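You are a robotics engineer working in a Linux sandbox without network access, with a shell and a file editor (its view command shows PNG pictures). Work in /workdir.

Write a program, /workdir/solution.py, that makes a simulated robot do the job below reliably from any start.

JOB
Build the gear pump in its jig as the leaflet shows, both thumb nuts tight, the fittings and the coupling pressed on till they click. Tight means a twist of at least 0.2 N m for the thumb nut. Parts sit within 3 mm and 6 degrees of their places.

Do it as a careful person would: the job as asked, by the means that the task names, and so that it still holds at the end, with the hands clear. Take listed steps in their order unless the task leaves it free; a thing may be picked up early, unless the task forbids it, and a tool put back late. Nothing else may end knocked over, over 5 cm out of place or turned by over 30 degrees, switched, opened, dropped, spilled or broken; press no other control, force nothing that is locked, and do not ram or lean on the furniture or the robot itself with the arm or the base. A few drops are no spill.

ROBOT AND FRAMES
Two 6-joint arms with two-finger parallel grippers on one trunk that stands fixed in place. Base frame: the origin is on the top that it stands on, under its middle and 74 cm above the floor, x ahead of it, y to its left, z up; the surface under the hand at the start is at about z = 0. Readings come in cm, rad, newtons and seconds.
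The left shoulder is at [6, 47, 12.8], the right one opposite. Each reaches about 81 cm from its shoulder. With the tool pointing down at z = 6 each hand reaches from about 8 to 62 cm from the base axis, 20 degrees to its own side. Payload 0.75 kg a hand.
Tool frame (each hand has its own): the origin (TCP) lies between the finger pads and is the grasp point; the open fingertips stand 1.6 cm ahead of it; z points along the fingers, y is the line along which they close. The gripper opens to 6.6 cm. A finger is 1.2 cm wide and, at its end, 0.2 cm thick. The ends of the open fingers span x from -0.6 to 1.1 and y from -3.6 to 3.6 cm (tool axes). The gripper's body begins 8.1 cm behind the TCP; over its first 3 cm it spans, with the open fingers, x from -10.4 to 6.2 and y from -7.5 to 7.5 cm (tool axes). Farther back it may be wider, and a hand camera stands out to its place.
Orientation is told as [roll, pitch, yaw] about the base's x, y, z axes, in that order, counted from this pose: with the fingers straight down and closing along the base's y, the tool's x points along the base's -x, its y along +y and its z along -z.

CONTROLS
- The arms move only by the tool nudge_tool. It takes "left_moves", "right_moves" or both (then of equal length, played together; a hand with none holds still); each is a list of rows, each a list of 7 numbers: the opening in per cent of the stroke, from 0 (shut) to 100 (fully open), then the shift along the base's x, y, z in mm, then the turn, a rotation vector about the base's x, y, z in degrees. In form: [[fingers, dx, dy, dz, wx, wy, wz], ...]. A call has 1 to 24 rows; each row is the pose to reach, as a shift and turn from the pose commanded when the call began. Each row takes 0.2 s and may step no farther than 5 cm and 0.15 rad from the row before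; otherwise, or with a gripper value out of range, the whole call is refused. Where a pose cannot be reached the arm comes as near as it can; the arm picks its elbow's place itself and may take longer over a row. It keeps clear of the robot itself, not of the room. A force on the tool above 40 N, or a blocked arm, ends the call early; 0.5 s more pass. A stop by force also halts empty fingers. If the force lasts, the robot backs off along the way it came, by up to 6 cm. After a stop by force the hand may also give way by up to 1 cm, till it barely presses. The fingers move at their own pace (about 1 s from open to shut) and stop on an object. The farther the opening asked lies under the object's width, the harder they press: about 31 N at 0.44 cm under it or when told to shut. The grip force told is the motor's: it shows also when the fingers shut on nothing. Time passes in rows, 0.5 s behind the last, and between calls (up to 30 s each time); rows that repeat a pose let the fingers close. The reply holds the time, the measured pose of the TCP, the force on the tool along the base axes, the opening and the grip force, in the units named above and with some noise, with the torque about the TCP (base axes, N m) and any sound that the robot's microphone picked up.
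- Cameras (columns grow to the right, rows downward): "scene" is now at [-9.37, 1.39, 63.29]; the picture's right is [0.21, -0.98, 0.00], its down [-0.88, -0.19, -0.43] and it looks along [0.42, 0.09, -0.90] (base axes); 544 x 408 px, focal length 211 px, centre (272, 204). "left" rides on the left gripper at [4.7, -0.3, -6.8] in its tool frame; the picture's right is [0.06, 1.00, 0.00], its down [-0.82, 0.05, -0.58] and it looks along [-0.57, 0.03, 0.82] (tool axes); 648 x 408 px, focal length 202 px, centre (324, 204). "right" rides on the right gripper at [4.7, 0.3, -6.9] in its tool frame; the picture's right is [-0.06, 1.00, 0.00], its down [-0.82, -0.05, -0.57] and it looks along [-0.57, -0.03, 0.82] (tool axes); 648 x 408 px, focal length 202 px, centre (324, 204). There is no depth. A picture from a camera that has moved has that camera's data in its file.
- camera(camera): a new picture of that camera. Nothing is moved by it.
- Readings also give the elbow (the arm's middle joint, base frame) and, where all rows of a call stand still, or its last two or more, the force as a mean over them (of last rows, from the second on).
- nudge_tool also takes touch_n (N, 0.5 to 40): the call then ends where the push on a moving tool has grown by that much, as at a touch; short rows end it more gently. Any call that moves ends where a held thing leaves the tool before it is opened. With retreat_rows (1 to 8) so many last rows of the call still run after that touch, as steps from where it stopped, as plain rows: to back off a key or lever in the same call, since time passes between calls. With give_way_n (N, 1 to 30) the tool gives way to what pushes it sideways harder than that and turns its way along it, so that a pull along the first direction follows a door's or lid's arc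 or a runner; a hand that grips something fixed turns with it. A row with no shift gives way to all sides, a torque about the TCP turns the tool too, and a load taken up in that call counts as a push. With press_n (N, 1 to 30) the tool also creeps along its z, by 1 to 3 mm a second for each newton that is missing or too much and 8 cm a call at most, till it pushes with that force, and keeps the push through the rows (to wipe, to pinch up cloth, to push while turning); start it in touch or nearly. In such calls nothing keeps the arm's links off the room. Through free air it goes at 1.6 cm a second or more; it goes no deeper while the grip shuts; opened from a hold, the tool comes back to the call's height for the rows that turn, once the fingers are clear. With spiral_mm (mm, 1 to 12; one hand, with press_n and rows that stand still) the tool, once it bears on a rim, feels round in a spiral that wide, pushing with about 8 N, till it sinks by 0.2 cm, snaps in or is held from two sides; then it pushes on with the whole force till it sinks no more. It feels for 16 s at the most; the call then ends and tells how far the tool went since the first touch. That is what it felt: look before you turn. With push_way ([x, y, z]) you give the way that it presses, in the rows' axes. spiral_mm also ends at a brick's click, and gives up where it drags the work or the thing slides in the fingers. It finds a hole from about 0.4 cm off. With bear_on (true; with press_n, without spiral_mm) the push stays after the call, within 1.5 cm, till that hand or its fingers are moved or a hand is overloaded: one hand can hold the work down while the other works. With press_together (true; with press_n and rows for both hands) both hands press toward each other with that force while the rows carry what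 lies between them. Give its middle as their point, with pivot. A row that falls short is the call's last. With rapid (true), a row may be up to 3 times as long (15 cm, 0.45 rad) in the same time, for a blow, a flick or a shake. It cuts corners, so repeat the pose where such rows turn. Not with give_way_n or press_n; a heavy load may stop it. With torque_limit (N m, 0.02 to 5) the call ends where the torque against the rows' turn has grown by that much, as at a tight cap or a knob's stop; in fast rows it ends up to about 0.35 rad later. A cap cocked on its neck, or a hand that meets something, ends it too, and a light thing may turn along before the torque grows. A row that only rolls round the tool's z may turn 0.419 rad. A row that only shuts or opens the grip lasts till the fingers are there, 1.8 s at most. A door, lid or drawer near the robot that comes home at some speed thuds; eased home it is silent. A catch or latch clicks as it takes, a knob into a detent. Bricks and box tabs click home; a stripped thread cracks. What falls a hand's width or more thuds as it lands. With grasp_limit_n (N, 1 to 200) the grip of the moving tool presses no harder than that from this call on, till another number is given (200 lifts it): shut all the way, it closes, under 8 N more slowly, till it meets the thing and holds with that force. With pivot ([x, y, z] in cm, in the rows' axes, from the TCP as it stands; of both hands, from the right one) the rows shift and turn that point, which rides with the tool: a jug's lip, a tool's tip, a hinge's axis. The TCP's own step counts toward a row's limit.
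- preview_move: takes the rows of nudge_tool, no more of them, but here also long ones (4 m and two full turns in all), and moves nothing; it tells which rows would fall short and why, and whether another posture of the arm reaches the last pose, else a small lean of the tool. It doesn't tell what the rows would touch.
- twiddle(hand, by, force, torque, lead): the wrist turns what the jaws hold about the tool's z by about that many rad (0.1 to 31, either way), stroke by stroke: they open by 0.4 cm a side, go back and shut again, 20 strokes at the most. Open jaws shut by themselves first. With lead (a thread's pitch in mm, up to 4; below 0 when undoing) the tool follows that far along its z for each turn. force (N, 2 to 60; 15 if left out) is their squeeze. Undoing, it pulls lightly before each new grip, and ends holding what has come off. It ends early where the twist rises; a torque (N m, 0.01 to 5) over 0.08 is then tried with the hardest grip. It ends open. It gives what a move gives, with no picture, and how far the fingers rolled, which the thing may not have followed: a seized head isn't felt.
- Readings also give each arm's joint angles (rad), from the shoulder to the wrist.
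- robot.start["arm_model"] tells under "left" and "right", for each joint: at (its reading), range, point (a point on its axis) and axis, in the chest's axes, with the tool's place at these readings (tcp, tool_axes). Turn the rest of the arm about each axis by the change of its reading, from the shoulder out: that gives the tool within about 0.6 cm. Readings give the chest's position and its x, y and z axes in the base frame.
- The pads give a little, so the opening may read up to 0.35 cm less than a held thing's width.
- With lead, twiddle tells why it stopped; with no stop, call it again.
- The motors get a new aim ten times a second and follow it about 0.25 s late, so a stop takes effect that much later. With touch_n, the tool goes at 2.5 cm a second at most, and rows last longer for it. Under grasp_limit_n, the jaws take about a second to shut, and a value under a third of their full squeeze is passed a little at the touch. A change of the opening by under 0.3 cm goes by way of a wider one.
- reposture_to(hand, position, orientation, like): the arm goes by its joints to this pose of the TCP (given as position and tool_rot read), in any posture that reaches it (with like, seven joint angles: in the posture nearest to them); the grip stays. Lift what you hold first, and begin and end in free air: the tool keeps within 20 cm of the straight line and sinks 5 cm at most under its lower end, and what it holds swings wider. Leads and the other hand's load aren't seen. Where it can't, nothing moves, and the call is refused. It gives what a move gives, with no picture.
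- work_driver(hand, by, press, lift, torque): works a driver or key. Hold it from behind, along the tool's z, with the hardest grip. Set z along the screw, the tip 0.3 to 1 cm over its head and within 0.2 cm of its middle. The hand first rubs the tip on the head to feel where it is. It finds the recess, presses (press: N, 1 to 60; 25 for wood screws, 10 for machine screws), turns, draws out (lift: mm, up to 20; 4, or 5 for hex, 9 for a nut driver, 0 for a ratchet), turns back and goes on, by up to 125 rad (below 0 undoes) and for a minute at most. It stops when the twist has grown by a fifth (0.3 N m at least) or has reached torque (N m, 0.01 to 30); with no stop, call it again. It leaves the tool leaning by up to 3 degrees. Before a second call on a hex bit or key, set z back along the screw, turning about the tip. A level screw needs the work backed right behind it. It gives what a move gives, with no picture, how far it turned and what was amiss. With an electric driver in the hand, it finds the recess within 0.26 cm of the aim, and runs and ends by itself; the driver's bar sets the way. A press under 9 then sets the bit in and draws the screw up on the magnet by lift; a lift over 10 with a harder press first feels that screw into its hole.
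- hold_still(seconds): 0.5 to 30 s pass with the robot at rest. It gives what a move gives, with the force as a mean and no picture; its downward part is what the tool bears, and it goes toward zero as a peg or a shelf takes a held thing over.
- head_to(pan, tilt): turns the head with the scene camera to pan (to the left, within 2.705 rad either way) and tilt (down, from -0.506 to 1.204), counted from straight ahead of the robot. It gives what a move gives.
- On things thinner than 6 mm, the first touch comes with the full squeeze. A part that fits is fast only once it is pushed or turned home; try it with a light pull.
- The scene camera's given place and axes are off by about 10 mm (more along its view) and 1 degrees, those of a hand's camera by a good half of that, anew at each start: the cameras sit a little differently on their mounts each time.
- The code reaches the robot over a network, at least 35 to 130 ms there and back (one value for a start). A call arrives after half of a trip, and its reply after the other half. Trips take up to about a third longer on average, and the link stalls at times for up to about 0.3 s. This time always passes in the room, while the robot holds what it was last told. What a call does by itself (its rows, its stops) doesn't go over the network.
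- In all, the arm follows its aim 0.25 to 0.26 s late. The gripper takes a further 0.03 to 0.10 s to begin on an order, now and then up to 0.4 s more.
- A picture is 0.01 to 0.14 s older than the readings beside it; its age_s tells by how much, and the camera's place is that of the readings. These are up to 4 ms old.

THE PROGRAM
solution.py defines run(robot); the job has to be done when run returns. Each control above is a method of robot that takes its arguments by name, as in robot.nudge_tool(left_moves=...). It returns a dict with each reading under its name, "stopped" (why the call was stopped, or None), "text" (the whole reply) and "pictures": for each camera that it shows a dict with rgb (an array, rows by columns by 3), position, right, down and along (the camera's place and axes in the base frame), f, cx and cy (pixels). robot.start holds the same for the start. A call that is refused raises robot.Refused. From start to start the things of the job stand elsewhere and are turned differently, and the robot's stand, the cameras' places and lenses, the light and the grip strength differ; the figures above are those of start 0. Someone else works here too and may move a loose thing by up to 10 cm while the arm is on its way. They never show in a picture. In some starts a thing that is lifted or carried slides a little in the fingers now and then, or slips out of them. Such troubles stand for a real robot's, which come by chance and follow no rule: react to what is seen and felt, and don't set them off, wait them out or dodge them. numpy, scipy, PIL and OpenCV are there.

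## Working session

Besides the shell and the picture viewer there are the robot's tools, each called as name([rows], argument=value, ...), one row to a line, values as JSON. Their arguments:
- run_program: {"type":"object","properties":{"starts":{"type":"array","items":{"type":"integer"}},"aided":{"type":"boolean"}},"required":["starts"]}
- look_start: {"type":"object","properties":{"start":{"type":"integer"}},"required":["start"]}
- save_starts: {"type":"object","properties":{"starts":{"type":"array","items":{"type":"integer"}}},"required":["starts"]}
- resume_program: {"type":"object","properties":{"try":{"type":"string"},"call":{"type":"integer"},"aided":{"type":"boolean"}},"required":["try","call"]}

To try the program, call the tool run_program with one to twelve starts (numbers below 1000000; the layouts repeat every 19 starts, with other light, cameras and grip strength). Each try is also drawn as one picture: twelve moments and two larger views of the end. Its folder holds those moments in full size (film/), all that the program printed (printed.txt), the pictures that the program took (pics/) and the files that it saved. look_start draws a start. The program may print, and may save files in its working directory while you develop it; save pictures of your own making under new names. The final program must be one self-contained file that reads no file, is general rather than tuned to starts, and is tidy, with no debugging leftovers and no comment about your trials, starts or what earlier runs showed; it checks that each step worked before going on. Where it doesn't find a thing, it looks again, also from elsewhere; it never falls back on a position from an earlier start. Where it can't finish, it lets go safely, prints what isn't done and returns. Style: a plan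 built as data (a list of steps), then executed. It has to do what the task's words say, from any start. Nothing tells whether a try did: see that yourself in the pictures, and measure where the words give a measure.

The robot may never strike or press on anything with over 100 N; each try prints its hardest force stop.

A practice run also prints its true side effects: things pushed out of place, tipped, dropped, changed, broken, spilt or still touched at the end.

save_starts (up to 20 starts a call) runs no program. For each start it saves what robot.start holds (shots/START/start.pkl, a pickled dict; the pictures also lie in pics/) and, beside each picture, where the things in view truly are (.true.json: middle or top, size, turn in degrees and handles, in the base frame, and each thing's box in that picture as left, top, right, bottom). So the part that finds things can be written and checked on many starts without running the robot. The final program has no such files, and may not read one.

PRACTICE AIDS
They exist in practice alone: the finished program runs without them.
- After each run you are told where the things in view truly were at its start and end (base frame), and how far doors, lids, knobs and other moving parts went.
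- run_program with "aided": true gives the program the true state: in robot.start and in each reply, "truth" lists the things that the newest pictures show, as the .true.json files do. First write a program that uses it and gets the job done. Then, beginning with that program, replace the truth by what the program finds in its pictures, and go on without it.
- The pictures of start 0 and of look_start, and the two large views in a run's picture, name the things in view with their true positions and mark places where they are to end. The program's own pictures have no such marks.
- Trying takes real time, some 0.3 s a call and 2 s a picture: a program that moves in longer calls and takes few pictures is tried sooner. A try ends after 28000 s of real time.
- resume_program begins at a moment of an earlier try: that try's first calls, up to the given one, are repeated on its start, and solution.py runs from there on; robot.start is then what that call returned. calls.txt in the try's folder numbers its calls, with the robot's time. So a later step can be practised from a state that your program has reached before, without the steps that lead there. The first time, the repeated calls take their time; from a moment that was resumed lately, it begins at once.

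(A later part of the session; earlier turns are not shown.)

```bash
cd /workdir; cat dev/src/c_parts.py dev/src/d_arm.py
```

```text
# ---------------------------------------------------------------- the things on the bench

STUDS = [(0, 5.4), (0, -5.4)]
DOWEL_HOLES = [(1.6, 3.9), (1.6, -3.9)]
DRIVE_HOLE, IDLER_HOLE = (0, 1.52), (0, -1.52)
INLET_PORT, OUTLET_PORT = (-1.8, 0), (1.8, 0)
PLATE_TOP, BASE_TOP, HOUSING_TOP, COVER_TOP, STUD_TOP = 0.8, 3.0, 4.5, 5.7, 6.7
TOOTH = np.pi / 6


def jig_shape():
    """The jig with the pump's base in it. The dowel holes lie toward x."""
    shape = Shape(0.3).box(5, 11, 0, PLATE_TOP).box(2.7, 6.7, PLATE_TOP, BASE_TOP)
    shape.frame(5, 11, PLATE_TOP, side=-1, rim=1).frame(5, 11, 0, side=-1).frame(2.7, 6.7, BASE_TOP, side=1)
    shape.box(2, 7.95, PLATE_TOP, 2)
    for sign in (1, -1):
        shape.box(3.95, 1.2, PLATE_TOP, 2, (0, 4.8 * sign)).post(0.6, PLATE_TOP, 1.3, (0, 9.7 * sign))
    for centre in STUDS:
        shape.post(0.42, BASE_TOP, STUD_TOP, centre)
    for centre in DOWEL_HOLES:
        shape.ring(0.49, BASE_TOP, centre, side=-1)
    for centre in (DRIVE_HOLE, IDLER_HOLE):
        shape.ring(0.59, BASE_TOP, centre, side=-1)
    return shape


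def gear_shape(low):
    shape, top = Shape().post(1.75, low, low + 1.4), low + 1.4
    flank = np.array([(1.14, -0.17, top), (1.45, -0.18, top), (1.75, -0.05, top)])
    corners = carry(about(Z, TOOTH * np.arange(12)), np.r_[flank, flank[::-1] * [1, -1, 1]]).reshape(-1, 3)
    for index in range(72):
        if index % 6 != 2:
            shape.line(corners[index - 72], corners[index - 71], side=1)
    return shape


def plate_shape(height):
    shape = Shape(0.2).box(2.7, 6.7, 0, height).frame(2.7, 6.7, height).frame(2.7, 6.7, 0)
    for centres, radius in ((STUDS, 0.53), (DOWEL_HOLES, 0.49)):
        for centre in centres:
            shape.ring(radius, height, centre)
    return shape


def housing_shape():
    shape = plate_shape(1.5)
    for centre in (DRIVE_HOLE, IDLER_HOLE):
        rim = Shape(0.2).ring(1.82, 1.5, centre).edges
        shape.edges = np.r_[shape.edges, rim[rim[:, 1] * centre[1] > 0.6]]
    return shape


def cover_shape():
    return plate_shape(1.2).ring(0.87, 1.2, DRIVE_HOLE).ring(0.59, 1.2, IDLER_HOLE).ring(0.56, 1.2, INLET_PORT)


def fitting_shape(stub):
    return Shape().drum(0.65, 0.8, 3.1, 0.18).drum(stub, 0, 0.9, 0.05, ends=[-1]).ring(0.42, 3.1)


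def collar_shape(radius, neck, height, hole):
    shape = Shape().drum(radius, neck, height, 0.05, ends=[-1]).drum(0.8, 0, neck + 0.1, 0.05, ends=[-1])
    return shape.ring(radius - 0.02, height).ring(hole, height, side=-1).ring(hole, 0, side=-1)


def rest_shape():
    shape, rib = Shape().box(4.5, 1.8, 0, 0.4).frame(4.5, 1.8, 0.4, side=1), Shape().box(0.6, 1.8, 0, 1.2)
    return shape.join(rib, pose(2.6 * X)).join(rib, pose(-2.6 * X))


def hull(corners, spacing=1.0):
    shape = Shape(spacing)
    shape.solids.append(Solid(corners))
    return shape


def leaflet_shape():
    """The leaflet on its stand. Its origin is at the middle of its near edge."""
    face = np.array([(0, 21, 0.2), (0, -21, 0.2), (12.5, -21, 26.5), (12.5, 21, 26.5)])
    shape = hull(np.r_[face, lattice((0, 19.3), (-21, 21), [0])])
    for a, b in zip(face, np.roll(face, 1, 0)):
        shape.line(b, a, trim=1)
    return shape


def hand_points(opening):
    """Points all over the gripper, in the tool frame."""
    points = [lattice((-3.2, 0, 3.2), np.linspace(-7.5, 7.5, 7), (-8.1, -11.5)),
              lattice((3.5, 6.3), (-1.3, 1.3), (-5.8, -8.5)),
              lattice((-10.4, -8, -5), (-2.5, 0, 2.5), (-10, -12.5, -15)),
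              circle(3.5, -16, count=8), circle(3.5, -21, count=8)]
    for z in (1.85, 1.4, 0.9, 0.3, -0.4, -1.2, -2, -3, -4, -5.5):
        back, front, inner, outer = (np.interp(-z, (-1.9, 2, 4, 5.5), values) for values in (
            (-0.2, -1.6, -2.3, -2.9), (0.8, 1.6, 3.3, 3.8), (0, 0.4, 0.6, 0.75), (0.2, 1.85, 2.8, 3.3)))
        sides = opening / 2 + np.linspace(inner, outer, 2 if z > 0 else 3)
        points.append(lattice(np.linspace(back, front, 4), np.r_[sides, -sides], [z]))
    return np.concatenate(points)


def spikes(obstacles):
    """The tops of the obstacles that are thin enough to pass between the points of the gripper."""
    return np.concatenate([carry(T, solid.corners[solid.corners[:, 2] > solid.corners[:, 2].max() - 0.01][::4])
                           for shape, T in obstacles for solid in shape.solids if np.ptp(solid.corners[:, 0]) < 1.5])


def clearance(poses, points, obstacles, enough=4.0):
    """For each pose, how far the points that it carries stay from the (shape, pose) obstacles."""
    world = carry(poses, points)
    least = np.full(world.shape[:-1], float(enough))
    for shape, T in obstacles:
        corners = carry(T, shape.corners)
        near = ((world > corners.min(0) - enough) & (world < corners.max(0) + enough)).all(-1)
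        if near.any():
            least[near] = np.minimum(least[near], shape.distance(carry(inv(T), world[near])))
    return least.min(-1)


def round_marks(paint, z, inner, outer):
    """Paint that shows on these circles, and not on those."""
    return [(paint, np.concatenate([circle(radius, z, count=12) for radius in radii]), weight)
            for radii, weight in ((inner, 1), (outer, -1))]


def border(half_x, half_y, z, centre=(0, 0)):
    return Shape(min(half_x, half_y, 2) / 2).frame(half_x, half_y, z, centre=centre, trim=0).edges[:, :3]


def box_marks(paint, half_x, half_y, z, weight=1.0):
    return [(paint, border(half_x - 0.5, half_y - 0.5, z), weight), (paint, border(half_x + 0.8, half_y + 0.8, z), -weight)]


@dataclass(eq=False)
class Kind:
    """A sort of thing. Its frame has its origin under its middle and z up, as it is fitted."""
    name: str
    shape: Shape
    marks: list                 # (paint, points at one height, weight)
    turns: int = 24             # in how many ways round it is the same; 24 if it is round
    width: float = 0.0          # between the fingers
    grip: float = 0.0           # how high on it they pinch
    bearings: tuple = (0,)      # how the tool may be turned to it about z
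    steepest: float = 0.53      # how far the tool may lean
    pinch: tuple = (0.3, 0, 1.55)   # where the fingers hold it, in the tool frame
    flips: bool = False         # whether it is the same upside down

    def __post_init__(self):
        self.pinch = np.array(self.pinch)
        self.radius, self.height = norm(self.shape.corners[:, :2]).max(), self.shape.corners[:, 2].max()
        self.spins = about(Z, np.arange(self.turns) * 2 * np.pi / self.turns)
        self.round = self.turns == 24
        self.middle = np.array([0, 0, self.height / 2])
        self.flip = pose(self.height * Z, np.pi * X)
        self.lying = pose(self.radius * Z, np.pi / 2 * Y) @ pose(-self.middle)

    def silhouette(self, eye):
        """Marks for any pose: its paint within its outline as seen from eye, and not just outside."""
        core, halo = [], []
        for solid in self.shape.solids:
            centre, spokes = solid.centre, solid.corners[::3] - solid.centre
            core += [centre + 0.75 * spokes, centre + spokes * [0.6, 0.6, 0.25]]
            halo += [centre + spokes + 0.5 * np.sign(spokes) * Z, centre + spokes * [1, 1, 0.5] + 0.5 * unit(spokes * [1, 1, 0])]
        halo = np.concatenate(halo)
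        free = ~np.any([solid.hides(2 * halo - eye, eye, 0.25) for solid in self.shape.solids], 0)
        return [(self.marks[0][0], np.concatenate(core), 1), (self.marks[0][0], halo[free], -1)]

    def bare(self):
        """This kind as told by its edges alone; between the fingers its paint is in their shade."""
        return replace(self, marks=[])

    def blot(self):
        """This kind with marks by which it shows on a chart however it lies."""
        if self.turns < 12:
            return self
        size = np.hypot(self.radius, self.height / 2)
        return replace(self, marks=round_marks(self.marks[0][0], min(self.radius, self.height / 2), [0.7 * self.radius], [size + 0.7]))

    def attitudes(self):
        """Poses, with its middle at the origin, that come near any way in which it may have landed."""
        yaws = about(Z, np.arange(24) * np.pi / 12)
        if self.turns < 12:
            turns = [yaws @ pose(turn=lean) for lean in 0.3 * np.array([0 * X, X, -X, Y, -Y])]
        else:
            slants = np.pi / 6 * np.arange(1, 4 if self.flips else 6)
            turns = [about(Z, [0] if self.round else TOOTH * np.arange(3) / 3)] + [yaws[::2] @ about(Y, slant) for slant in slants]
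            turns += [] if self.flips else [about(Y, [np.pi])]
        return np.concatenate(turns) @ pose(-self.middle)


@dataclass(eq=False)
class Thing:
    kind: Kind
    pose: np.ndarray            # on the bench, or in the tool frame while it is held
    doubt: np.ndarray           # the covariance of that pose
    fitted: bool = False


MAST = hull(np.r_[circle(2.8, 12), circle(2.8, 50, (-10, 0))]).post(5.5, 0, 3).post(4.3, 0, 14)
ARM_FOOT = Shape().post(12, 0, 2.5).post(8, 0, 16)
JIG = jig_shape()
STAND = Kind("jig", JIG, box_marks("black", 5, 11, PLATE_TOP, 0.7) + box_marks("steel", 2.7, 6.7, BASE_TOP, 0.3), 2)
LEAFLET = Kind("leaflet", leaflet_shape(),
               [("steel", lattice([0.4], range(-20, 21), [0.7]), 0.6), ("steel", lattice([0.4], (-23, -22, 22, 23), [0.7]), -0.2),
                ("mat", lattice([-0.8], range(-20, 21), [0]), 0.4)], 1)
CARTON = Kind("carton", Shape(0.7).box(7, 10, 0, 11).frame(7, 10, 11).frame(7, 10, 0),
              box_marks("warm", 7, 10, 11, 0.6) + box_marks("warm", 7, 10, 0.5, 0.4), 2)
SHAFT_BLOCK = Kind("shaft block", Shape().box(8.8, 2.3, 0, 1.8).frame(8.8, 2.3, 1.8, side=1), box_marks("white", 8.8, 2.3, 1.8), 2)
FITTING_BLOCK = Kind("fitting block", Shape().box(7, 2.3, 0, 1.8).frame(7, 2.3, 1.8, side=1), box_marks("white", 7, 2.3, 1.8), 2)
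REST = Kind("ribbed rest", rest_shape(), box_marks("white", 4.5, 1.8, 0.5), 2)

CROSSWISE = (np.pi / 2, -np.pi / 2)
LABELS = [("red", border(0.3, 0.6, 1.2, (1.8, -1.9)), 0.5), ("blue", border(0.3, 0.5, 1.2, (-1.8, -1.8)), 0.3)]
AXLE = Kind("idler axle", Shape().drum(0.5, 0, 3.8, 0.15).ring(0.38, 3.79, side=1), round_marks("steel", 3.8, [0.2], [1.1]), 24, 1.0, 2.7, flips=True)
DOWEL = Kind("dowel", Shape().drum(0.4, 0, 3.6, 0.12, side=-1), round_marks("black", 3.2, [0.2], [1.1]), 24, 0.8, 2.6, flips=True)
DRIVE_GEAR = Kind("drive gear", gear_shape(1.1).drum(0.5, 0, 6.2, 0.15), round_marks("steel", 2.5, [0.8, 1.1], [2.3]), 12, 1.0, 4.6, (0, TOOTH / 2))
IDLER_GEAR = Kind("idler gear", gear_shape(0).ring(0.52, 1.4, side=-1), round_marks("bronze", 1.4, [0.9, 1.3], [2.3]), 12, 3.4, 0.7, (TOOTH / 2,), 0.36, flips=True)
HOUSING = Kind("housing", housing_shape(), box_marks("blue", 2.7, 6.7, 1.5), 1, 5.4, 0.75, CROSSWISE)
COVER = Kind("cover", cover_shape(), box_marks("steel", 2.7, 6.7, 1.2, 0.6) + LABELS, 1, 5.4, 0.6, CROSSWISE)
WASHER = Kind("washer", Shape().drum(1.0, 0, 0.3, 0.05).ring(0.46, 0.3), round_marks("steel", 0.3, [0.75], [1.5]), 24, 2.0, 0.1, steepest=0.36, flips=True)
BUSH = Kind("bush", collar_shape(1.1, 1.0, 2.0, 0.52), round_marks("bronze", 2.0, [0.8], [1.8]), 24, 2.2, 1.5)
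NUT = Kind("thumb nut", collar_shape(1.33, 1.2, 2.4, 0.44), round_marks("brass", 2.4, [0.9], [2.0]), 24, 2.66, 1.8, steepest=0.05, pinch=(0, 0, 1.1))
INLET = Kind("inlet fitting", fitting_shape(0.49), round_marks("blue", 2.3, [0.45], [1.4]), 24, 1.3, 2.2)
OUTLET = Kind("outlet fitting", fitting_shape(0.39), round_marks("red", 2.3, [0.45], [1.4]), 24, 1.3, 2.2)
COUPLING = Kind("coupling", Shape().drum(1.24, 0, 3.0, 0.09).ring(0.54, 0, side=-1), round_marks("orange", 3.0, [0.4, 0.9], [2.0]), 24, 2.5, 2.2)
STOCK = [LEAFLET, CARTON, HOUSING, SHAFT_BLOCK, FITTING_BLOCK, COVER, REST, NUT, NUT, COUPLING, BUSH, IDLER_GEAR,
         INLET, OUTLET, DOWEL, DOWEL, WASHER, WASHER, DRIVE_GEAR, AXLE]     # the easiest to tell come first
HOLDERS = {DOWEL: (SHAFT_BLOCK, lattice((-6.6, -2.6, 2.6, 6.6), [0], [0.5])), WASHER: (REST, lattice((-2.6, 2.6), [0], [1.2]))}


# ---------------------------------------------------------------- an arm

JOINT_LOW = np.array([-2.9, -1.2, 0.28, -2.0, 0.35, -2.95])
JOINT_HIGH = np.array([2.9, 1.35, 2.75, 2.0, 2.14, 2.95])
STIFFNESS = np.array([290, 290, 400, 40, 40, 40])    # N m per rad
ERROR_SPREAD = np.r_[[0.04] * 6, [0.25] * 3, [0.01] * 3, [0.08] * 3, [0.006] * 3]
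STROKE = 6.6


class Arm:
    """One arm with its gripper and camera.

    Joint values are: heading, upper arm, elbow, forearm roll, wrist pitch, tool roll, as read.
    `errors` (joint zeros, shoulder pose, tool pose) turn these into the true pose of the tool.
    """

    def __init__(self, robot, side):
        self.robot, self.side = robot, side
        model = robot.start["arm_model"][side]
        points = np.array(model["point"] + [model["tcp"]])[[1, 3, 5, 7]]
        self.shoulder = points[0] + robot.start["chest position"]
        self.links = norm(np.diff(points, axis=0))
        self.errors, self.offsets = np.zeros(18), [np.zeros(6)]
        self.grip, self.load, self.heard = 100.0, None, ""
        self.rising = True      # whether the shoulder last moved upward
        self.take(robot.start)
        self.lose_aim()
        self.lens = robot.start["pictures"][side]
        self.told_mount = inv(self.told) @ camera_pose(self.lens)
        self.mount = self.told_mount

    def chain(self, q):
        a, b, c, d, e, f = np.moveaxis(q, -1, 0)
        upper, fore, hand = (along(Z, length) for length in self.links)
        return (pose(self.shoulder) @ about(Z, a) @ about(Y, b) @ upper @ about(Y, c) @ fore
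                @ about(Z, d) @ about(Y, e) @ about(Z, f) @ hand)

    def unchain(self, T):
        upper, fore, hand = self.links
        wrist = origin(T) - hand * T[..., :3, 2] - self.shoulder
        a = np.arctan2(wrist[..., 1], wrist[..., 0])
        c = np.arccos(np.clip((norm(wrist) ** 2 - upper ** 2 - fore ** 2) / (2 * upper * fore), -1, 1))
        b = np.arctan2(norm(wrist[..., :2]), wrist[..., 2]) - np.arctan2(fore * np.sin(c), upper + fore * np.cos(c))
        M = about(Y, -b - c) @ about(Z, -a) @ T
        return np.stack([a, b, c, np.arctan2(M[..., 1, 2], M[..., 0, 2]), tilt(M), np.arctan2(M[..., 2, 1], -M[..., 2, 0])], -1)

    def footing(self, errors):
        return pose(self.shoulder + errors[6:9], errors[9:12]) @ pose(-self.shoulder)

    def tool_at(self, q, errors=None):
        errors = self.errors if errors is None else errors
        return self.footing(errors) @ self.chain(q + errors[:6]) @ pose(errors[12:15], errors[15:])

    def joints_for(self, T):
        errors = self.errors
        return self.unchain(inv(self.footing(errors)) @ T @ inv(pose(errors[12:15], errors[15:]))) - errors[:6]

    def room(self, q):
        """How far the joints stay from their limits; below 0 where the arm cannot go."""
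        room = np.minimum(q - JOINT_LOW, JOINT_HIGH - q).min(-1)
        return np.minimum(room, q[..., 2] + self.errors[2] - 0.2)

    def friction(self, q):
        """How far each joint's aim leads it before it moves; the shoulder's grows with the reach."""
        reach = self.links[0] * np.sin(q[1]) + self.links[1] * np.sin(q[1] + q[2])
        return np.array([2.5, np.interp(reach, (16, 38, 56), (9, 18, 21)), 5, 2.5, 3.5, 3]) * 1e-3

    @property
    def tool(self):
        return self.tool_at(self.joints)

    def take(self, reply):
        T = pose(reply[self.side + "_position"])
        T[:3, :3] = Rotation.from_euler("xyz", reply[self.side + "_tool_rot"]).as_matrix()
        self.told = T @ DOWN
        self.joints = self.unchain(self.told @ moved(pose(), np.median(self.offsets, 0)))
        self.opening = reply[self.side + "_gripper_width"]
        self.heard += str(reply.get("heard") or "")
        self.reply = reply

    def lose_aim(self):
        self.aim, self.ways, self.aim_known = self.joints, np.zeros(6), False

    def fix_aim(self):
        """In free air, command the pose that is read, so that the aim of the joints is known again."""
        if not self.aim_known:
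            self.lose_aim()
            position, orientation = (list(self.reply[self.side + key]) for key in ("_position", "_tool_rot"))
            with suppress(self.robot.Refused):
                self.take(self.robot.reposture_to(hand=self.side, position=position, orientation=orientation))
                self.aim_known = True

    def send(self, aims, **options):
        """Aim the joints at these values in turn. False if the move is cut short."""
        rows = gap(self.chain(self.aim), self.chain(aims))
        rows = [[float(self.grip), *(10 * row[:3]).tolist(), *np.degrees(row[3:]).tolist()] for row in rows]
        shoulder = self.joints[1]
        self.take(self.robot.nudge_tool(**{self.side + "_moves": rows}, **options))
        self.rising = self.joints[1] - shoulder < (0.0015 if self.rising else -0.0015)
        self.aim, whole = aims[-1], not self.reply["stopped"] and not any("out of reach" in key for key in self.reply)
        if not whole:
            self.lose_aim()
        if self.load and self.grip == 0 and self.opening < max(self.load.kind.width - 0.7, 0.35):
            raise Lost(self.load, "has left the fingers")
        return whole

    def follow(self, path, **options):
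        """Go through these joint values, leading each joint by its friction. False if cut short."""
        ways, mark, aims = self.ways, self.joints, [self.aim]
        lead = self.aim - mark - ways * self.friction(mark)
        for q in path:
            going = np.abs(q - mark) > 0.0008
            ways, mark = np.where(going, np.sign(q - mark), ways), np.where(going, q, mark)
            aim = q + lead + ways * self.friction(q)
            step = gap(self.chain(aims[-1]), self.chain(aim))
            aims += list(np.linspace(aims[-1], aim, int(max(norm(step[:3]) / 4.6, norm(step[3:]) / 0.14)) + 2)[1:])
        self.ways = ways
        return all(self.send(np.array(aims[first:first + 24]), **options) for first in range(1, len(aims), 24))

    def swing(self, *goals):
        """Go by the joints through these values, easing into the last."""
        path, start = [], self.joints
        for goal in goals:
            poses = self.chain(np.linspace(start, goal, 9))
            steps = gap(poses[:-1], poses[1:])
            count = int(8 * max(norm(steps[:, :3]).max() / 4.2, norm(steps[:, 3:]).max() / 0.13)) + 1
            path += list(np.linspace(start, goal, count + 1)[1:])
            start = goal
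        last = path[-2] if len(path) > 1 else self.joints
        return self.follow(path[:-1] + [last + share * (start - last) for share in (0.65, 0.9, 1)])

    def line(self, goal, pace=1.5, **options):
        """Go straight to this true pose, by at most pace per row."""
        start = self.tool
        change = gap(start, goal)
        count = int(max(norm(change[:3]) / pace, norm(change[3:]) / 0.1)) + 1
        shares = np.r_[np.arange(1, count), count - 0.3, count] / count
        return self.follow(self.joints_for(moved(start, np.outer(shares, change))), **options)

    def trim(self, goal, point, within, drop=0.0):
        """Bring a point of the tool over where goal has it, and down by drop, by the joints that can be trusted with it."""
        spot, scale = pose(point), 1 / np.array([within, within, 0.1 if drop else 0.3, 0.015, 0.015, 0.012])
        here, choices = self.tool @ spot, lattice(*[(0, 1)] * 6)[1:]
        wanted = (gap(here, goal @ spot) * [1, 1, 0, 1, 1, 1] - np.r_[drop * Z, 0, 0, 0]) * scale
        slopes = (gap(here, self.tool_at(self.joints + 1e-4 * np.eye(6)) @ spot) / 1e-4 * scale).T
        steps = np.linalg.pinv(slopes * choices[:, None]) @ wanted
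        steps /= np.maximum(np.abs(steps).max(1, keepdims=True) / 0.15, 1)
        ways = np.where((np.arange(6) == 1) & (drop > 0), 1, self.ways)
        doubt = choices * (0.001 + 0.4 * self.friction(self.joints) * np.abs(np.sign(steps) - ways))
        misses = gap(here, self.tool_at(self.joints + steps) @ spot) * scale - wanted
        cost = (misses ** 2).sum(1) + doubt ** 2 @ (slopes ** 2).sum(0)
        shares = (0.35, 0.7, 0.92, 1) if drop > 0.35 else (0.7, 1)
        return self.follow(self.joints + np.outer(shares, steps[np.argmin(cost)]))

    def settle(self, goal, point, within=0.05, tries=3):
        """Trim till a point of the tool is over where goal has it. Returns its miss."""
        for attempt in range(tries + 1):
            miss = gap(self.tool @ pose(point), goal @ pose(point))
            if attempt == tries or max(norm(miss[:2]) / within, norm(miss[3:]) / 0.016) < 1:
                return miss
            self.trim(goal, point, within)

    def lower(self, goal, point, stride=0.7, push=0.55):
        """Go down to goal in steps, or till the aim is that far beyond what holds the tool up.

        A shoulder that turns back may stick for longer. Returns how far above goal the point stays.
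        """
        def height():
            return gap(goal @ pose(point), self.tool @ pose(point))[2]
        lead, ways, owed, left = self.aim - self.joints, self.ways, 0.0, height()
        for _ in range(24):
            if left < 0.08 or owed > push + 0.8 * self.rising:
                break
            step, rising = 0.3 if owed else min(left, stride), self.rising
            going = self.trim(self.tool if owed else goal, point, 0.05, step)
            progress, left = left - height(), height()
            if not going:
                return left
            owed += step - progress
            if progress > 0.5 * step or rising > self.rising:
                lead, ways, owed = self.aim - self.joints, self.ways, 0.0
        if owed:
            self.ways = ways
            self.shove(self.joints + lead - self.aim)
        return left

    def roll(self, angle, pace, **options):
        """Turn the last joint alone to that angle, by at most pace per row. False if cut short."""
        aims = np.linspace(self.aim, np.r_[self.aim[:5], angle], int(abs(angle - self.aim[5]) / pace) + 2)[1:]
        self.ways[5] = np.sign(angle - self.aim[5])
        return all(self.send(aims[first:first + 24], **options) for first in range(0, len(aims), 24))

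    def shove(self, change):
        """Move the aim by this change of the joints, whether or not the arm can follow."""
        return self.send(self.aim + np.outer((0.5, 1), change))

    def bend(self, force, point):
        """How far the aim must lead the joints for a point of the tool to press down with that force."""
        heights = origin(self.tool_at(self.joints + 1e-4 * np.eye(7, 6)) @ pose(point))[:, 2]
        return -force * (heights[:6] - heights[6]) / 1e-2 / STIFFNESS

    def set_opening(self, width):
        self.grip = float(np.clip(100 * width / STROKE, 0, 100))
        self.shove(np.zeros(6))

    def look(self):
        picture = self.robot.camera(camera=self.side)["pictures"][self.side]
        told = camera_pose(picture) @ inv(self.told_mount)
        self.offsets.append(gap(pose(), inv(self.told) @ told))
        self.joints = self.unchain(told)
        view = View(picture, pose(), [(fingers(self.opening), pose())])
        view.joints = self.joints
        return self.place(view)

    def place(self, view):
        """Give one of this arm's views its pose, by what is now known of the arm's errors."""
        tool = self.tool_at(view.joints)
        view.camera, view.blockers = tool @ self.mount, [(shape, tool) for shape, _ in view.blockers]
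        return view

    def field(self):
        """The camera's view in the tool frame, past the open fingers."""
        return View(self.lens, self.mount, [(fingers(STROKE), pose())])

    def find_mount(self, pictures):
        """Learn where the camera truly sits from pictures of the open fingers."""
        views, shape = [View(picture, self.told_mount) for picture in pictures], fingers(STROKE)
        shape.solids, covariance = [], spread((0.45, 0.4, 0.6), 0.007)
        scores = [contrast(view, shape, pose(), 2.5) for view in views]
        start = climb(lambda poses: np.mean([score(poses) for score in scores], 0), pose(), covariance)
        found = fit(views, shape, pose(), covariance, start, (6, 4, 3, 2, 1.5))
        self.mount = inv(found.pose) @ self.told_mount
        return found.support > 0.6
```

```bash
cd /workdir; cat dev/src/e_bench.py dev/src/f_finding.py
```

```text
# ---------------------------------------------------------------- the bench

class Bench:
    """The robot's arms and what it knows of the things before it."""

    def __init__(self, robot):
        self.robot = robot
        self.arms = [Arm(robot, side) for side in ("left", "right")]
        self.furniture = [(MAST, pose())] + [(ARM_FOOT, pose(arm.shoulder * [1, 1, 0])) for arm in self.arms]
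        self.random = np.random.default_rng(0)
        self.jig = pose()
        self.sightings = []
        self.letdowns = []      # the kinds and places of things that were not to be had where they seemed to be
        self.things = []        # all that stands or lies about; what an arm holds is its load

    def obstacles(self, but=None):
        return self.furniture + [(JIG, self.jig)] + [(thing.kind.shape, thing.pose) for thing in self.things if thing is not but]

    # ------------------------------------------------------------ getting about

    def raised(self, arm, q, height, nearer=0):
        """Joints that hold the tool as q does but that high, and nearer to the shoulder by that much or as need be."""
        T = arm.tool_at(q)
        inward = unit((arm.shoulder - origin(T)) * [1, 1, 0])
        poses = pose(Z * max(0, height - T[2, 3]) + np.outer(nearer + np.arange(14), inward)) @ T
        options = arm.joints_for(poses)
        good = (arm.room(options) > 0) & (np.abs(options[:, 5] - q[5]) < 1)
        return options[np.argmax(good)] if good.any() else q

    def travel(self, arm, goal):
        """Go to these joint values by the shortest of a few routes that keeps clear of everything."""
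        arm.fix_aim()
        points = hand_points(max(arm.opening, arm.grip * STROKE / 100))[::2]
        points = np.r_[points, carry(arm.load.pose, arm.load.kind.shape.corners)] if arm.load else points
        obstacles, start = self.obstacles(), arm.joints

        def leeway(joints):
            poses = arm.tool_at(joints)
            return np.minimum(clearance(poses, points, obstacles), carry(poses, points)[..., 2].min(-1))

        routes = [[goal]]
        for height in (12, 16, 21):
            up, over = self.raised(arm, start, height), self.raised(arm, goal, height)
            middle = (up + over) / 2
            inner = arm.joints_for(pose(np.r_[24, arm.shoulder[1] * 0.4, height + 3]) @ DOWN)
            routes += [[up, goal], [over, goal], [up, over, goal], [up, np.r_[inner[:5], middle[5]], over, goal]]
        ends, merits = leeway(np.array([start, goal])), []
        for route in routes:
            stops = [start, *route]
            joints = np.concatenate([np.linspace(a, b, 3 + int(25 * np.abs(b - a).max())) for a, b in zip(stops, stops[1:])])
            way = origin(arm.tool_at(joints))
            wanted = np.minimum(ends[0] + 0.3 * norm(way - way[0]), ends[1] + 0.3 * norm(way - way[-1])) - 0.2
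            merits.append((leeway(joints) - np.minimum(wanted, 3)).min())
            if merits[-1] >= 0:
                break
        if not arm.swing(*routes[np.argmax(merits)]):
            raise Trouble(f"the {arm.side} arm was stopped on its way")

    def park(self, arm):
        goal = arm.joints_for(pose((33, arm.shoulder[1], 25)) @ DOWN)
        if np.abs(goal - arm.joints)[:5].max() > 0.15:
            self.travel(arm, np.r_[goal[:5], np.clip(arm.joints[5], -1.6, 1.6)])

    def take_turn(self, arm):
        for other in self.arms:
            if other is not arm:
                self.park(other)
        return arm

    def vantages(self, arm, places, marks=None, room=4.5):
        """Joints that hold the open hand at these places, turned at random, with room about it and the marks in sight."""
        leans, yaws = self.random.uniform(-0.4, 0.4, places.shape) * [1, 1, 0], self.random.uniform(-np.pi, np.pi, len(places))
        poses = pose(places, leans) @ about(Z, yaws) @ DOWN
        joints = arm.joints_for(poses)
        keep = (arm.room(joints) > 0.05) & (np.abs(joints[:, 3]) < 0.7)
        if marks is not None:
            seen = arm.field().sees(carry(inv(poses), marks).reshape(-1, 3))
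            keep &= seen.reshape(len(poses), -1).mean(1) > 0.9
        keep[keep] = clearance(poses[keep], hand_points(STROKE)[::2], self.obstacles(), room + 0.5) > room
        return joints[keep]

    def look_from(self, arm, joints):
        self.take_turn(arm).grip = 100.0
        self.travel(arm, joints)
        return arm.look()

    # ------------------------------------------------------------ calibration

    def jig_misses(self, arm, joints, seen, values):
        """How far the jig, seen from the tool at these joints, lies from where the values have it."""
        return gap(pose((*values[18:20], 0), Z * values[20]), arm.tool_at(joints, values[:18]) @ seen)

    def jig_slopes(self, arm, joints, seen):
        values = np.r_[arm.errors, self.jig[:2, 3], heading(self.jig)]
        misses = self.jig_misses(arm, joints, seen, values)
        slopes = [self.jig_misses(arm, joints, seen, values + 1e-5 * step) - misses for step in np.eye(21)]
        return misses, np.stack(slopes, -1) / 1e-5

    def learn(self, arm, view, found):
        """Add a sighting of the jig and work out both arms' errors and the jig's place anew."""
        blur = spread(0.05, 0.002)
        weight = inv(np.eye(6) + found.information @ blur) @ found.information
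        self.sightings.append((arm, view.joints, inv(view.camera @ inv(arm.mount)) @ found.pose, weight))
        prior = np.r_[ERROR_SPREAD, ERROR_SPREAD, 3, 3, 0.3] ** -2.0
        for _ in range(3):
            normal = np.diag(prior)
            pull = -prior * np.r_[self.arms[0].errors, self.arms[1].errors, 0, 0, 0]
            for index, each in enumerate(self.arms):
                own = [sighting[1:] for sighting in self.sightings if sighting[0] is each]
                if own:
                    joints, seen, weights = map(np.array, zip(*own))
                    misses, slopes = self.jig_slopes(each, joints, seen)
                    weights = weights / (1 + np.einsum("ni,nij,nj->n", misses, weights, misses) / 30)[:, None, None] ** (_ > 1)
                    columns = np.r_[18 * index + np.arange(18), 36, 37, 38]
                    normal[np.ix_(columns, columns)] += np.einsum("nia,nij,njb->ab", slopes, weights, slopes, optimize=True)
                    pull[columns] -= np.einsum("nia,nij,nj->a", slopes, weights, misses)
            change = np.linalg.solve(normal, pull)
            for index, each in enumerate(self.arms):
                each.errors = each.errors + change[18 * index:18 * index + 18]
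            self.jig = moved(self.jig, np.r_[change[36:38], 0, 0, 0, change[38]])
        self.covariance = inv(normal)

    def doubt(self, arm):
        """The covariance of this arm's errors and of the jig's place."""
        if not self.sightings:
            return np.diag(np.r_[ERROR_SPREAD, 1.5, 1.5, 0.05] ** 2)
        columns = np.r_[18 * self.arms.index(arm) + np.arange(18), 36, 37, 38]
        return self.covariance[np.ix_(columns, columns)]

    def calibrate(self, arm, looks=7):
        """Look at the jig from the places that tell most about the arm's errors. Returns the views."""
        shifts = self.random.uniform((-24, -30, 13), (10, 30, 22), (2500, 3))
        marks = carry(self.jig, lattice((-4, 0, 4), (-9, -3, 3, 9), [1.5]))
        joints, views = self.vantages(self.take_turn(arm), origin(self.jig) + shifts[norm(shifts) < 30], marks), []
        blur, done = spread(0.08, 0.004), 0
        for _ in range(2 * looks):
            poses = arm.tool_at(joints)
            slopes = self.jig_slopes(arm, joints, inv(poses) @ self.jig)[1]
            gain = np.linalg.slogdet(slopes @ self.doubt(arm) @ np.swapaxes(slopes, 1, 2) + blur)[1]
            gain -= 0.25 * np.abs(joints - arm.joints).max(1)
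            if not done:
                gain = -norm((origin(poses @ arm.mount) - origin(self.jig))[:, :2])
            choice = np.argmax(gain)
            view, joints = self.look_from(arm, joints[choice]), np.delete(joints, choice, 0)
            slopes = self.jig_slopes(arm, view.joints, inv(arm.tool) @ self.jig)[1]
            covariance = slopes @ self.doubt(arm) @ slopes.T + 2 * blur
            start = climb(contrast(view, JIG, self.jig, 6 if not done else 3), self.jig, covariance, count=400 if done else 1500)
            found = fit([view], JIG, self.jig, 4 * covariance, start, (6, 4, 3, 2, 1.5))
            if found.support > 0.55 and found.count > 100:
                self.learn(arm, view, found)
                views.append(view)
                done += 1
            if done == looks:
                return views
        raise Trouble(f"the {arm.side} camera could not make out the jig")


# ---------------------------------------------------------------- finding things

CELL = 0.25
CELLS = lattice(np.arange(-8, 72, CELL), np.arange(-56, 56, CELL), [0]).reshape(320, 448, 3)
ROUGH = spread((0.6, 0.6, 0.15), (0.004, 0.004, 0.07))     # how well a chart tells a pose
LIKELY = 0.7                                                # the merit from which a thing counts as found
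JITTER = spread(0.04, 0.002)                                # what one move adds to the doubt of a pose
NOTHING = Fit(pose(), ROUGH, ROUGH, 0, 0)
FAMILY = {"steel": 1, "white": 1, "red": 2, "orange": 2, "bronze": 2, "brass": 2, "warm": 2, "blue": 4, "black": 8, "mat": 16}
EVERY_FAMILY = 31


class Chart:
    """Several views of the bench laid over each other, with what is known blanked out."""

    def __init__(self, views, furniture):
        self.views = views
        self.blanked = [view.covered(view.blockers + furniture, 4) * np.uint8(EVERY_FAMILY) for view in views]

    def blank(self, kind, T):
        """Where this thing shows, the pictures tell nothing more of its families of paints."""
        families = EVERY_FAMILY if kind is LEAFLET else sum({FAMILY["steel"]} | {FAMILY[paint] for paint, _, _ in kind.marks})
        for view, blanked in zip(self.views, self.blanked):
            margin = 1 + int(0.5 * view.focal / norm(origin(T) - origin(view.camera)))
            blanked[view.covered([(kind.shape, T)], min(margin, 8))] |= families

    def layer(self, paint, z, slack):
        """How much of a paint shows at each cell of that height, or within slack cells of it."""
        total, weights = 0.0, 0.04
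        for view, blanked in zip(self.views, self.blanked):
            back, clear = inv(view.camera), (blanked & FAMILY[paint]) == 0
            plane = np.c_[back[:3, 1] * CELL, back[:3, 0] * CELL, carry(back, CELLS[0, :1] + z * Z)[0]]
            warp = np.array([[view.focal, 0, view.centre[0]], [0, view.focal, view.centre[1]], [0, 0, 1]]) @ plane
            weight, values = (cv2.warpPerspective(np.float32(image), warp, CELLS.shape[1::-1], flags=cv2.INTER_LINEAR | cv2.WARP_INVERSE_MAP)
                              for image in (clear, view.paints[paint] * clear))
            sight = origin(view.camera) - z * Z - CELLS[::4, ::4]
            sharpness = (sight @ view.camera[:3, 2] < -1) * np.clip(sight[..., 2] * 600 / norm(sight) ** 3, 0, 1)
            weight *= cv2.resize(sharpness, CELLS.shape[1::-1])
            total, weights = total + weight * cv2.dilate(values, np.ones((2 * slack + 1,) * 2)), weights + weight
        return total / weights / 255

    def spots(self, kind, allowed, count=4):
        """The few poses on the allowed cells at which the paints tell best of a standing thing of this kind."""
        slight, stride, edge = kind.shape.corners[:, 0].max() < 0.7, 1 if kind.turns > 2 else 2, 100
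        layers = [np.pad(self.layer(paint, spots[0, 2], int(slight and weight > 0)), edge) for paint, spots, weight in kind.marks]
        angles = [0.0] if kind.turns > 2 else np.radians(np.arange(0, 360 / kind.turns, 4))
        cells, allowed = CELLS[::stride, ::stride], allowed[::stride, ::stride]
        scores = np.zeros((len(angles), *allowed.shape), np.float32)
        for angle, sheet in zip(angles, scores):
            for layer, (_, spots, weight) in zip(layers, kind.marks):
                for row, column in np.rint(carry(about(Z, angle), spots)[:, :2] / CELL).astype(int) + edge:
                    sheet += weight / len(spots) * layer[row:row + CELLS.shape[0]:stride, column:column + CELLS.shape[1]:stride]
        best = (cv2.blur(scores[0], (3, 3)) if slight else scores.max(0)) * allowed
        least, poses = max(0.5 * best.max(), 0.15), []
        while len(poses) < count and best.max() > least:
            row, column = np.unravel_index(np.argmax(best), best.shape)
            poses.append(pose(cells[row, column], angles[np.argmax(scores[:, row, column])] * Z))
            best *= norm(cells - cells[row, column]) > max(kind.radius, 2.5)
        return poses


def cells_of(shape, T, margin, z):
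    """The cells that lie within margin of a shape at that height."""
    cells = norm(CELLS - origin(T) * [1, 1, 0]) < norm(shape.corners).max() + 1
    cells[cells] = shape.distance(carry(inv(T), CELLS[cells] + z * Z)) < margin
    return cells


def best_views(views, kind, T, others):
    """The few views that show a thing at this pose largest and most whole."""
    points = carry(T, kind.shape.corners[::1 + len(kind.shape.corners) // 24])
    return sorted(views, key=lambda view: view.sees(points, others).mean() ** 2 / norm(origin(T) - origin(view.camera)))[-4:]


def height_at(relief, points):
    row, column = np.moveaxis(np.rint((points - CELLS[0, 0])[..., :2] / CELL).astype(int), -1, 0)
    return relief[row.clip(0, len(relief) - 1), column.clip(0, len(relief[0]) - 1)]


class Finder(Bench):

    def overview(self):
        """A picture from the head, with both arms out of the way."""
        for arm in self.arms:
            self.park(arm)
        self.robot.head_to(pan=0.0, tilt=1.1)
        picture = self.robot.camera(camera="scene")["pictures"]["scene"]
        return View(picture, camera_pose(picture))

    def floor(self):
        """The cells on which a loose thing may stand."""
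        free = (CELLS[..., 0] > -6) & (CELLS[..., 0] < 62) & (np.abs(CELLS[..., 1]) < 50)
        for shape, T in self.furniture + [(thing.kind.shape, thing.pose) for thing in self.things if thing.kind.height > 10]:
            free &= ~cells_of(shape, T, -0.3, 1.0)
        return free & ~cells_of(JIG, self.jig, 0, 2.0)

    def rough_out(self, scene):
        """Find the jig and the leaflet in the head's picture."""
        poses = Chart([scene], self.furniture).spots(STAND, self.floor() & (np.abs(CELLS[..., 1]) < 30), 1)
        if not poses:
            raise Trouble("the jig is not to be seen")
        self.jig = poses[0] @ about(Z, wrapped(heading(poses[0]), np.pi) - heading(poses[0]))
        self.take_stock([scene], [LEAFLET])

    def true_up(self, scene):
        """Correct the head camera's pose by the jig, whose place the hands have measured."""
        covariance = spread(1.0, 0.015)
        start = climb(contrast(scene, JIG, self.jig, 2), self.jig, covariance, count=1000)
        found = fit([scene], JIG, self.jig, covariance, start, (3, 2, 1.5))
        if found.support > 0.5:
            scene.camera = self.jig @ inv(found.pose) @ scene.camera
        return scene

    def chart(self, views):
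        """A chart of these views without the things that are known."""
        chart = Chart(views, self.furniture)
        for kind, T in [(STAND, self.jig)] + [(thing.kind, thing.pose) for thing in self.things]:
            chart.blank(kind, T)
        return chart

    def homes(self, kind):
        """The empty places on the holders that things of this kind are kept on."""
        holder, places = HOLDERS.get(kind, (None, []))
        poses = [thing.pose @ pose(place) for thing in self.things if thing.kind is holder for place in places]
        return [T for T in poses if all(norm(origin(T) - origin(thing.pose)) > 1 for thing in self.things)]

    def guesses(self, kind, T):
        """The poses that a standing thing may have that is roughly at T."""
        poses = [T @ about(Z, angle) for angle in {1: (0, np.pi), 2: (0, np.pi / 2), 12: TOOTH * np.arange(3) / 3}.get(kind.turns, [0])]
        if JIG.distance(origin(inv(self.jig) @ T) + 0.4 * Z) < 0.8 and T[2, 3] < 0.3:
            poses += [pose(PLATE_TOP * Z) @ each for each in poses]
        return poses

    def standing(self, chart, kind):
        """The best fit of a thing of this kind that stands upright on the chart."""
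        tall, others, fits = kind.height > 10, self.obstacles(), [NOTHING]
        doubt = spread((1.5, 1.5, 0.05), (0.004, 0.004, 0.07)) if tall else ROUGH
        for T in self.homes(kind) or chart.spots(kind, CELLS[..., 0] > self.jig[0, 3] if tall else self.floor()):
            views = best_views(chart.views, kind, T, others)
            fits += [recognise(views, kind, guess, doubt, others) for guess in self.guesses(kind, T)]
        waist = kind.shape.corners * [0.7, 0.7, 0] + kind.middle
        return best_of(found for found in fits if found is NOTHING or clearance(found.pose, waist, [(JIG, self.jig)]) > -0.1)

    def take_stock(self, views, kinds):
        """Find a standing thing for each of these kinds. Returns the kinds for which the views show none."""
        chart, missing = self.chart(views), []
        for kind in kinds:
            found = self.standing(chart, kind)
            if found.merit > LIKELY * (0.6 if kind.turns == 12 else 1):
                self.things.append(Thing(kind, found.pose, ROUGH))
                chart.blank(kind, found.pose)
            else:
                missing.append(kind)
        return missing

    def survey(self):
        """Calibrate both arms and find what stands on the bench."""
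        scene, views = self.overview(), []
        self.rough_out(scene)
        for arm in self.arms:
            arm.find_mount([arm.lens])
            views += [(arm, view) for view in self.calibrate(arm)]
        views = self.sweep(self.floor(), [arm.place(view) for arm, view in views], 12)
        self.things = []
        for kind in self.take_stock(views + [self.true_up(scene)], STOCK):
            if kind.width:
                with suppress(Missing):
                    self.search(kind)

    def measure(self, view, thing):
        """Refine a standing thing's pose by this view."""
        rough, others = thing.doubt is ROUGH, self.obstacles(thing)
        found = best_of(recognise([view], thing.kind, T, thing.doubt + JITTER, others) for T in (self.guesses(thing.kind, thing.pose) if rough else [thing.pose]))
        shift = norm(gap(thing.pose, found.pose)[:2])
        if found.merit < (0.75 if rough else 0.45) or (shift > 0.8 and not rough):
            raise Lost(thing)
        thing.pose, thing.doubt = found.pose, found.covariance

    def sweep(self, cells, views, looks):
        """Add pictures from the hands to the views till these cells are well seen."""
        spots = CELLS[::12, ::12][cells[::12, ::12]]

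        def sharpness(cameras, lens):
            local = carry(inv(cameras), spots)
            heights = origin(cameras)[..., 2:]
            seen = lens.read(~lens.covered(lens.blockers, 4), lens.project(carry(lens.camera, local))) * (local[..., 2] > 1)
            return seen * np.minimum(heights * 800 / norm(local) ** 3, 1)

        options = []
        for arm in self.arms:
            joints = self.vantages(arm, self.random.choice(spots, 500) + self.random.uniform((-12, -12, 15), (12, 12, 24), (500, 3)))
            options.append((joints, sharpness(arm.tool_at(joints) @ arm.mount, arm.field())))
        seen, chosen = sum((sharpness(view.camera, view) for view in views), np.zeros(len(spots))), []
        for _ in range(looks):
            gains = [(np.exp(-seen) * (1 - np.exp(-gain))).sum(-1) for _, gain in options]
            side = np.argmax([gain.max(initial=0) for gain in gains])
            if len(gains[side]):
                joints, gain = options[side]
                chosen.append((side, joints[np.argmax(gains[side])]))
                seen = seen + gain[np.argmax(gains[side])]
        return views + [self.look_from(self.arms[side], joints) for side, joints in sorted(chosen, key=lambda pair: (pair[0], pair[1][5]))]

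    # ------------------------------------------------------------ things gone astray

    def close_ups(self, place, size, height):
        """Three pictures of a place from near by but above that height, from sides as unlike as can be had."""
        places = place * [1, 1, 0] + self.random.uniform((-14, -14, max(height + 4, 8)), (14, 14, 20), (3000, 3))
        marks, options = circle(size, place[2] + 0.5, place, 8), []
        for arm in self.arms:
            joints = self.vantages(arm, places, marks, 3.0)
            eyes = origin(arm.tool_at(joints) @ arm.mount)
            hidden = ~unhidden(eyes, place + Z, self.obstacles())
            sights, chosen = unit(eyes - place), []
            merit = sights[:, 2] - 0.05 * norm(eyes - place) - hidden
            for _ in range(min(3, len(joints))):
                unlike = np.min([norm(sights - sights[index]) for index in chosen] + [np.full(len(joints), 0.9)], 0)
                chosen.append(np.argmax(merit + 1.5 * unlike))
            options.append(((merit[chosen] + 3).sum(), arm, joints[chosen]))
        _, arm, chosen = max(options, key=lambda option: option[0])
        return [self.look_from(arm, joints) for joints in sorted(chosen, key=lambda joints: joints[5])]

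    def relief(self):
        """For each cell, the top of what is known to stand on it."""
        heights = np.zeros(CELLS.shape[:2])
        for shape, T in self.obstacles()[len(self.furniture):]:
            near = norm(CELLS - origin(T) * [1, 1, 0]) < norm(shape.corners).max()
            for solid in shape.solids:
                over = solid.hides(carry(inv(T), CELLS[near] - Z), origin(inv(T) @ pose(origin(T) + 1000 * Z)), 0)
                heights[near] = np.maximum(heights[near], over * carry(T, solid.corners)[:, 2].max())
        return heights

    def inspect(self, kind, place, span, likely):
        """The best fit of a thing of this kind within span of a place, however it lies, or in one of the likely poses."""
        relief, others, corners = self.relief(), self.obstacles(), kind.shape.corners
        skin = np.r_[corners, corners * [1, 1, 0] + kind.middle, corners * [0.5, 0.5, 1]]
        views = self.close_ups(place * [1, 1, 0] + Z * height_at(relief, place), min(span / 2 + kind.radius, 5), kind.height)
        if not views:
            return NOTHING
        views = [view.overlook(others) for view in views]
        spots, guesses = place * [1, 1, 0] + lattice(*[np.arange(-span, span + 0.1, 0.25)] * 2, [0]), []
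        for T in kind.attitudes():
            points = carry(T, skin)
            lifts = (height_at(relief, spots[:, None] + points) - points[:, 2]).max(1)
            raised = lifts > 0.1 - points[:, 2].min()
            poses = pose(np.r_[spots - points[:, 2].min() * Z, spots[raised] + np.outer(lifts[raised], Z)]) @ T
            scores = joint_likeness(views, kind, pose(place * [1, 1, 0] + np.median(lifts) * Z) @ T, 2.0)(poses)
            scores -= 0.5 * np.maximum(-clearance(poses, skin[::7], others, 0.1) - 0.4, 0)
            guesses.append((scores.max(), poses[np.argmax(scores)]))
        likely = [T for T in [*likely, *self.homes(kind)] if norm((origin(T) - place)[:2]) < span + 2]
        fits = []
        for T in [T for _, T in sorted(guesses, key=lambda guess: -guess[0])[:6]] + likely:
            rough = recognise(views, kind, T, pivoted(spread(0.25, 0.15), T, kind.middle), others).pose
            fits += [recognise(views, kind, each, pivoted(spread(0.08, 0.05), each, kind.middle), others)
                     for each in ([rough] if kind.flips or kind.turns < 12 else [rough, rough @ kind.flip])]
        for found in fits:
            middle = carry(found.pose, kind.middle[None])[0]
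            if all(norm((middle - origin(T))[:2]) > 1 for T in likely):
                depth = -min(clearance(found.pose, skin, others), carry(found.pose, skin)[:, 2].min())
                found.merit -= 1.5 * max(depth - 0.2, 0)
            found.merit -= 0.1 * sum(other is kind and norm(middle - spot) < 1.5 for other, spot in self.letdowns)
        return max(fits, key=lambda found: found.merit + 0.1 * np.log1p(found.support * found.count))

    def recount(self, views, cells):
        """Find anew the loose things that stand on these cells; one that is not found keeps its place."""
        for thing in sorted(self.things, key=lambda thing: STOCK.index(thing.kind)):
            if not thing.fitted and tilt(thing.pose) < 0.1 and height_at(cells, origin(thing.pose)):
                self.things.remove(thing)
                if self.take_stock(views, [thing.kind]):
                    self.things.append(thing)

    def leads(self, kind, last):
        """Places worth a close look for a thing of this kind, each with the span to search, from near its last place to all over."""
        floor = self.floor()
        rounds = [(floor, 16)] * 2
        if last is not None:
            rounds.insert(0, (floor & (norm((CELLS - last)[..., :2]) < 15), 6))
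            yield last, 3.0
        for cells, looks in rounds:
            views = self.sweep(cells, [], looks) + ([self.true_up(self.overview())] if cells is floor else [])
            self.recount(views, cells)
            chart = self.chart(views)
            found = self.standing(chart, kind)
            places = [origin(T) for T in [found.pose] * int(found.merit > 0.5) + chart.spots(kind.blot(), cells, 3)]
            yield from ((place, 2.0) for index, place in enumerate(places) if not index or norm((place - places[0])[:2]) > 1.5)
            yield from ((place, 5.0) for place in carry(self.jig, lattice([0], (0, -7, 7), [0]))
                        if cells is floor or norm((place - last)[:2]) < 15)

    def search(self, kind, last=None, likely=()):
        """Find a thing of this kind that is not among the known ones."""
        found = NOTHING
        for count, (place, span) in enumerate(self.leads(kind, last)):
            found = best_of([found, self.inspect(kind, place, span, likely)])
            if found.merit > 0.95 - 0.025 * count:
                break
        if found.merit < 0.6:
            raise Missing(f"the {kind.name} is nowhere to be seen")
        T = found.pose @ kind.flip if kind.flips and tilt(found.pose) > np.pi / 2 else found.pose
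        self.things.append(Thing(kind, T, found.covariance + JITTER))
        return self.things[-1]
```

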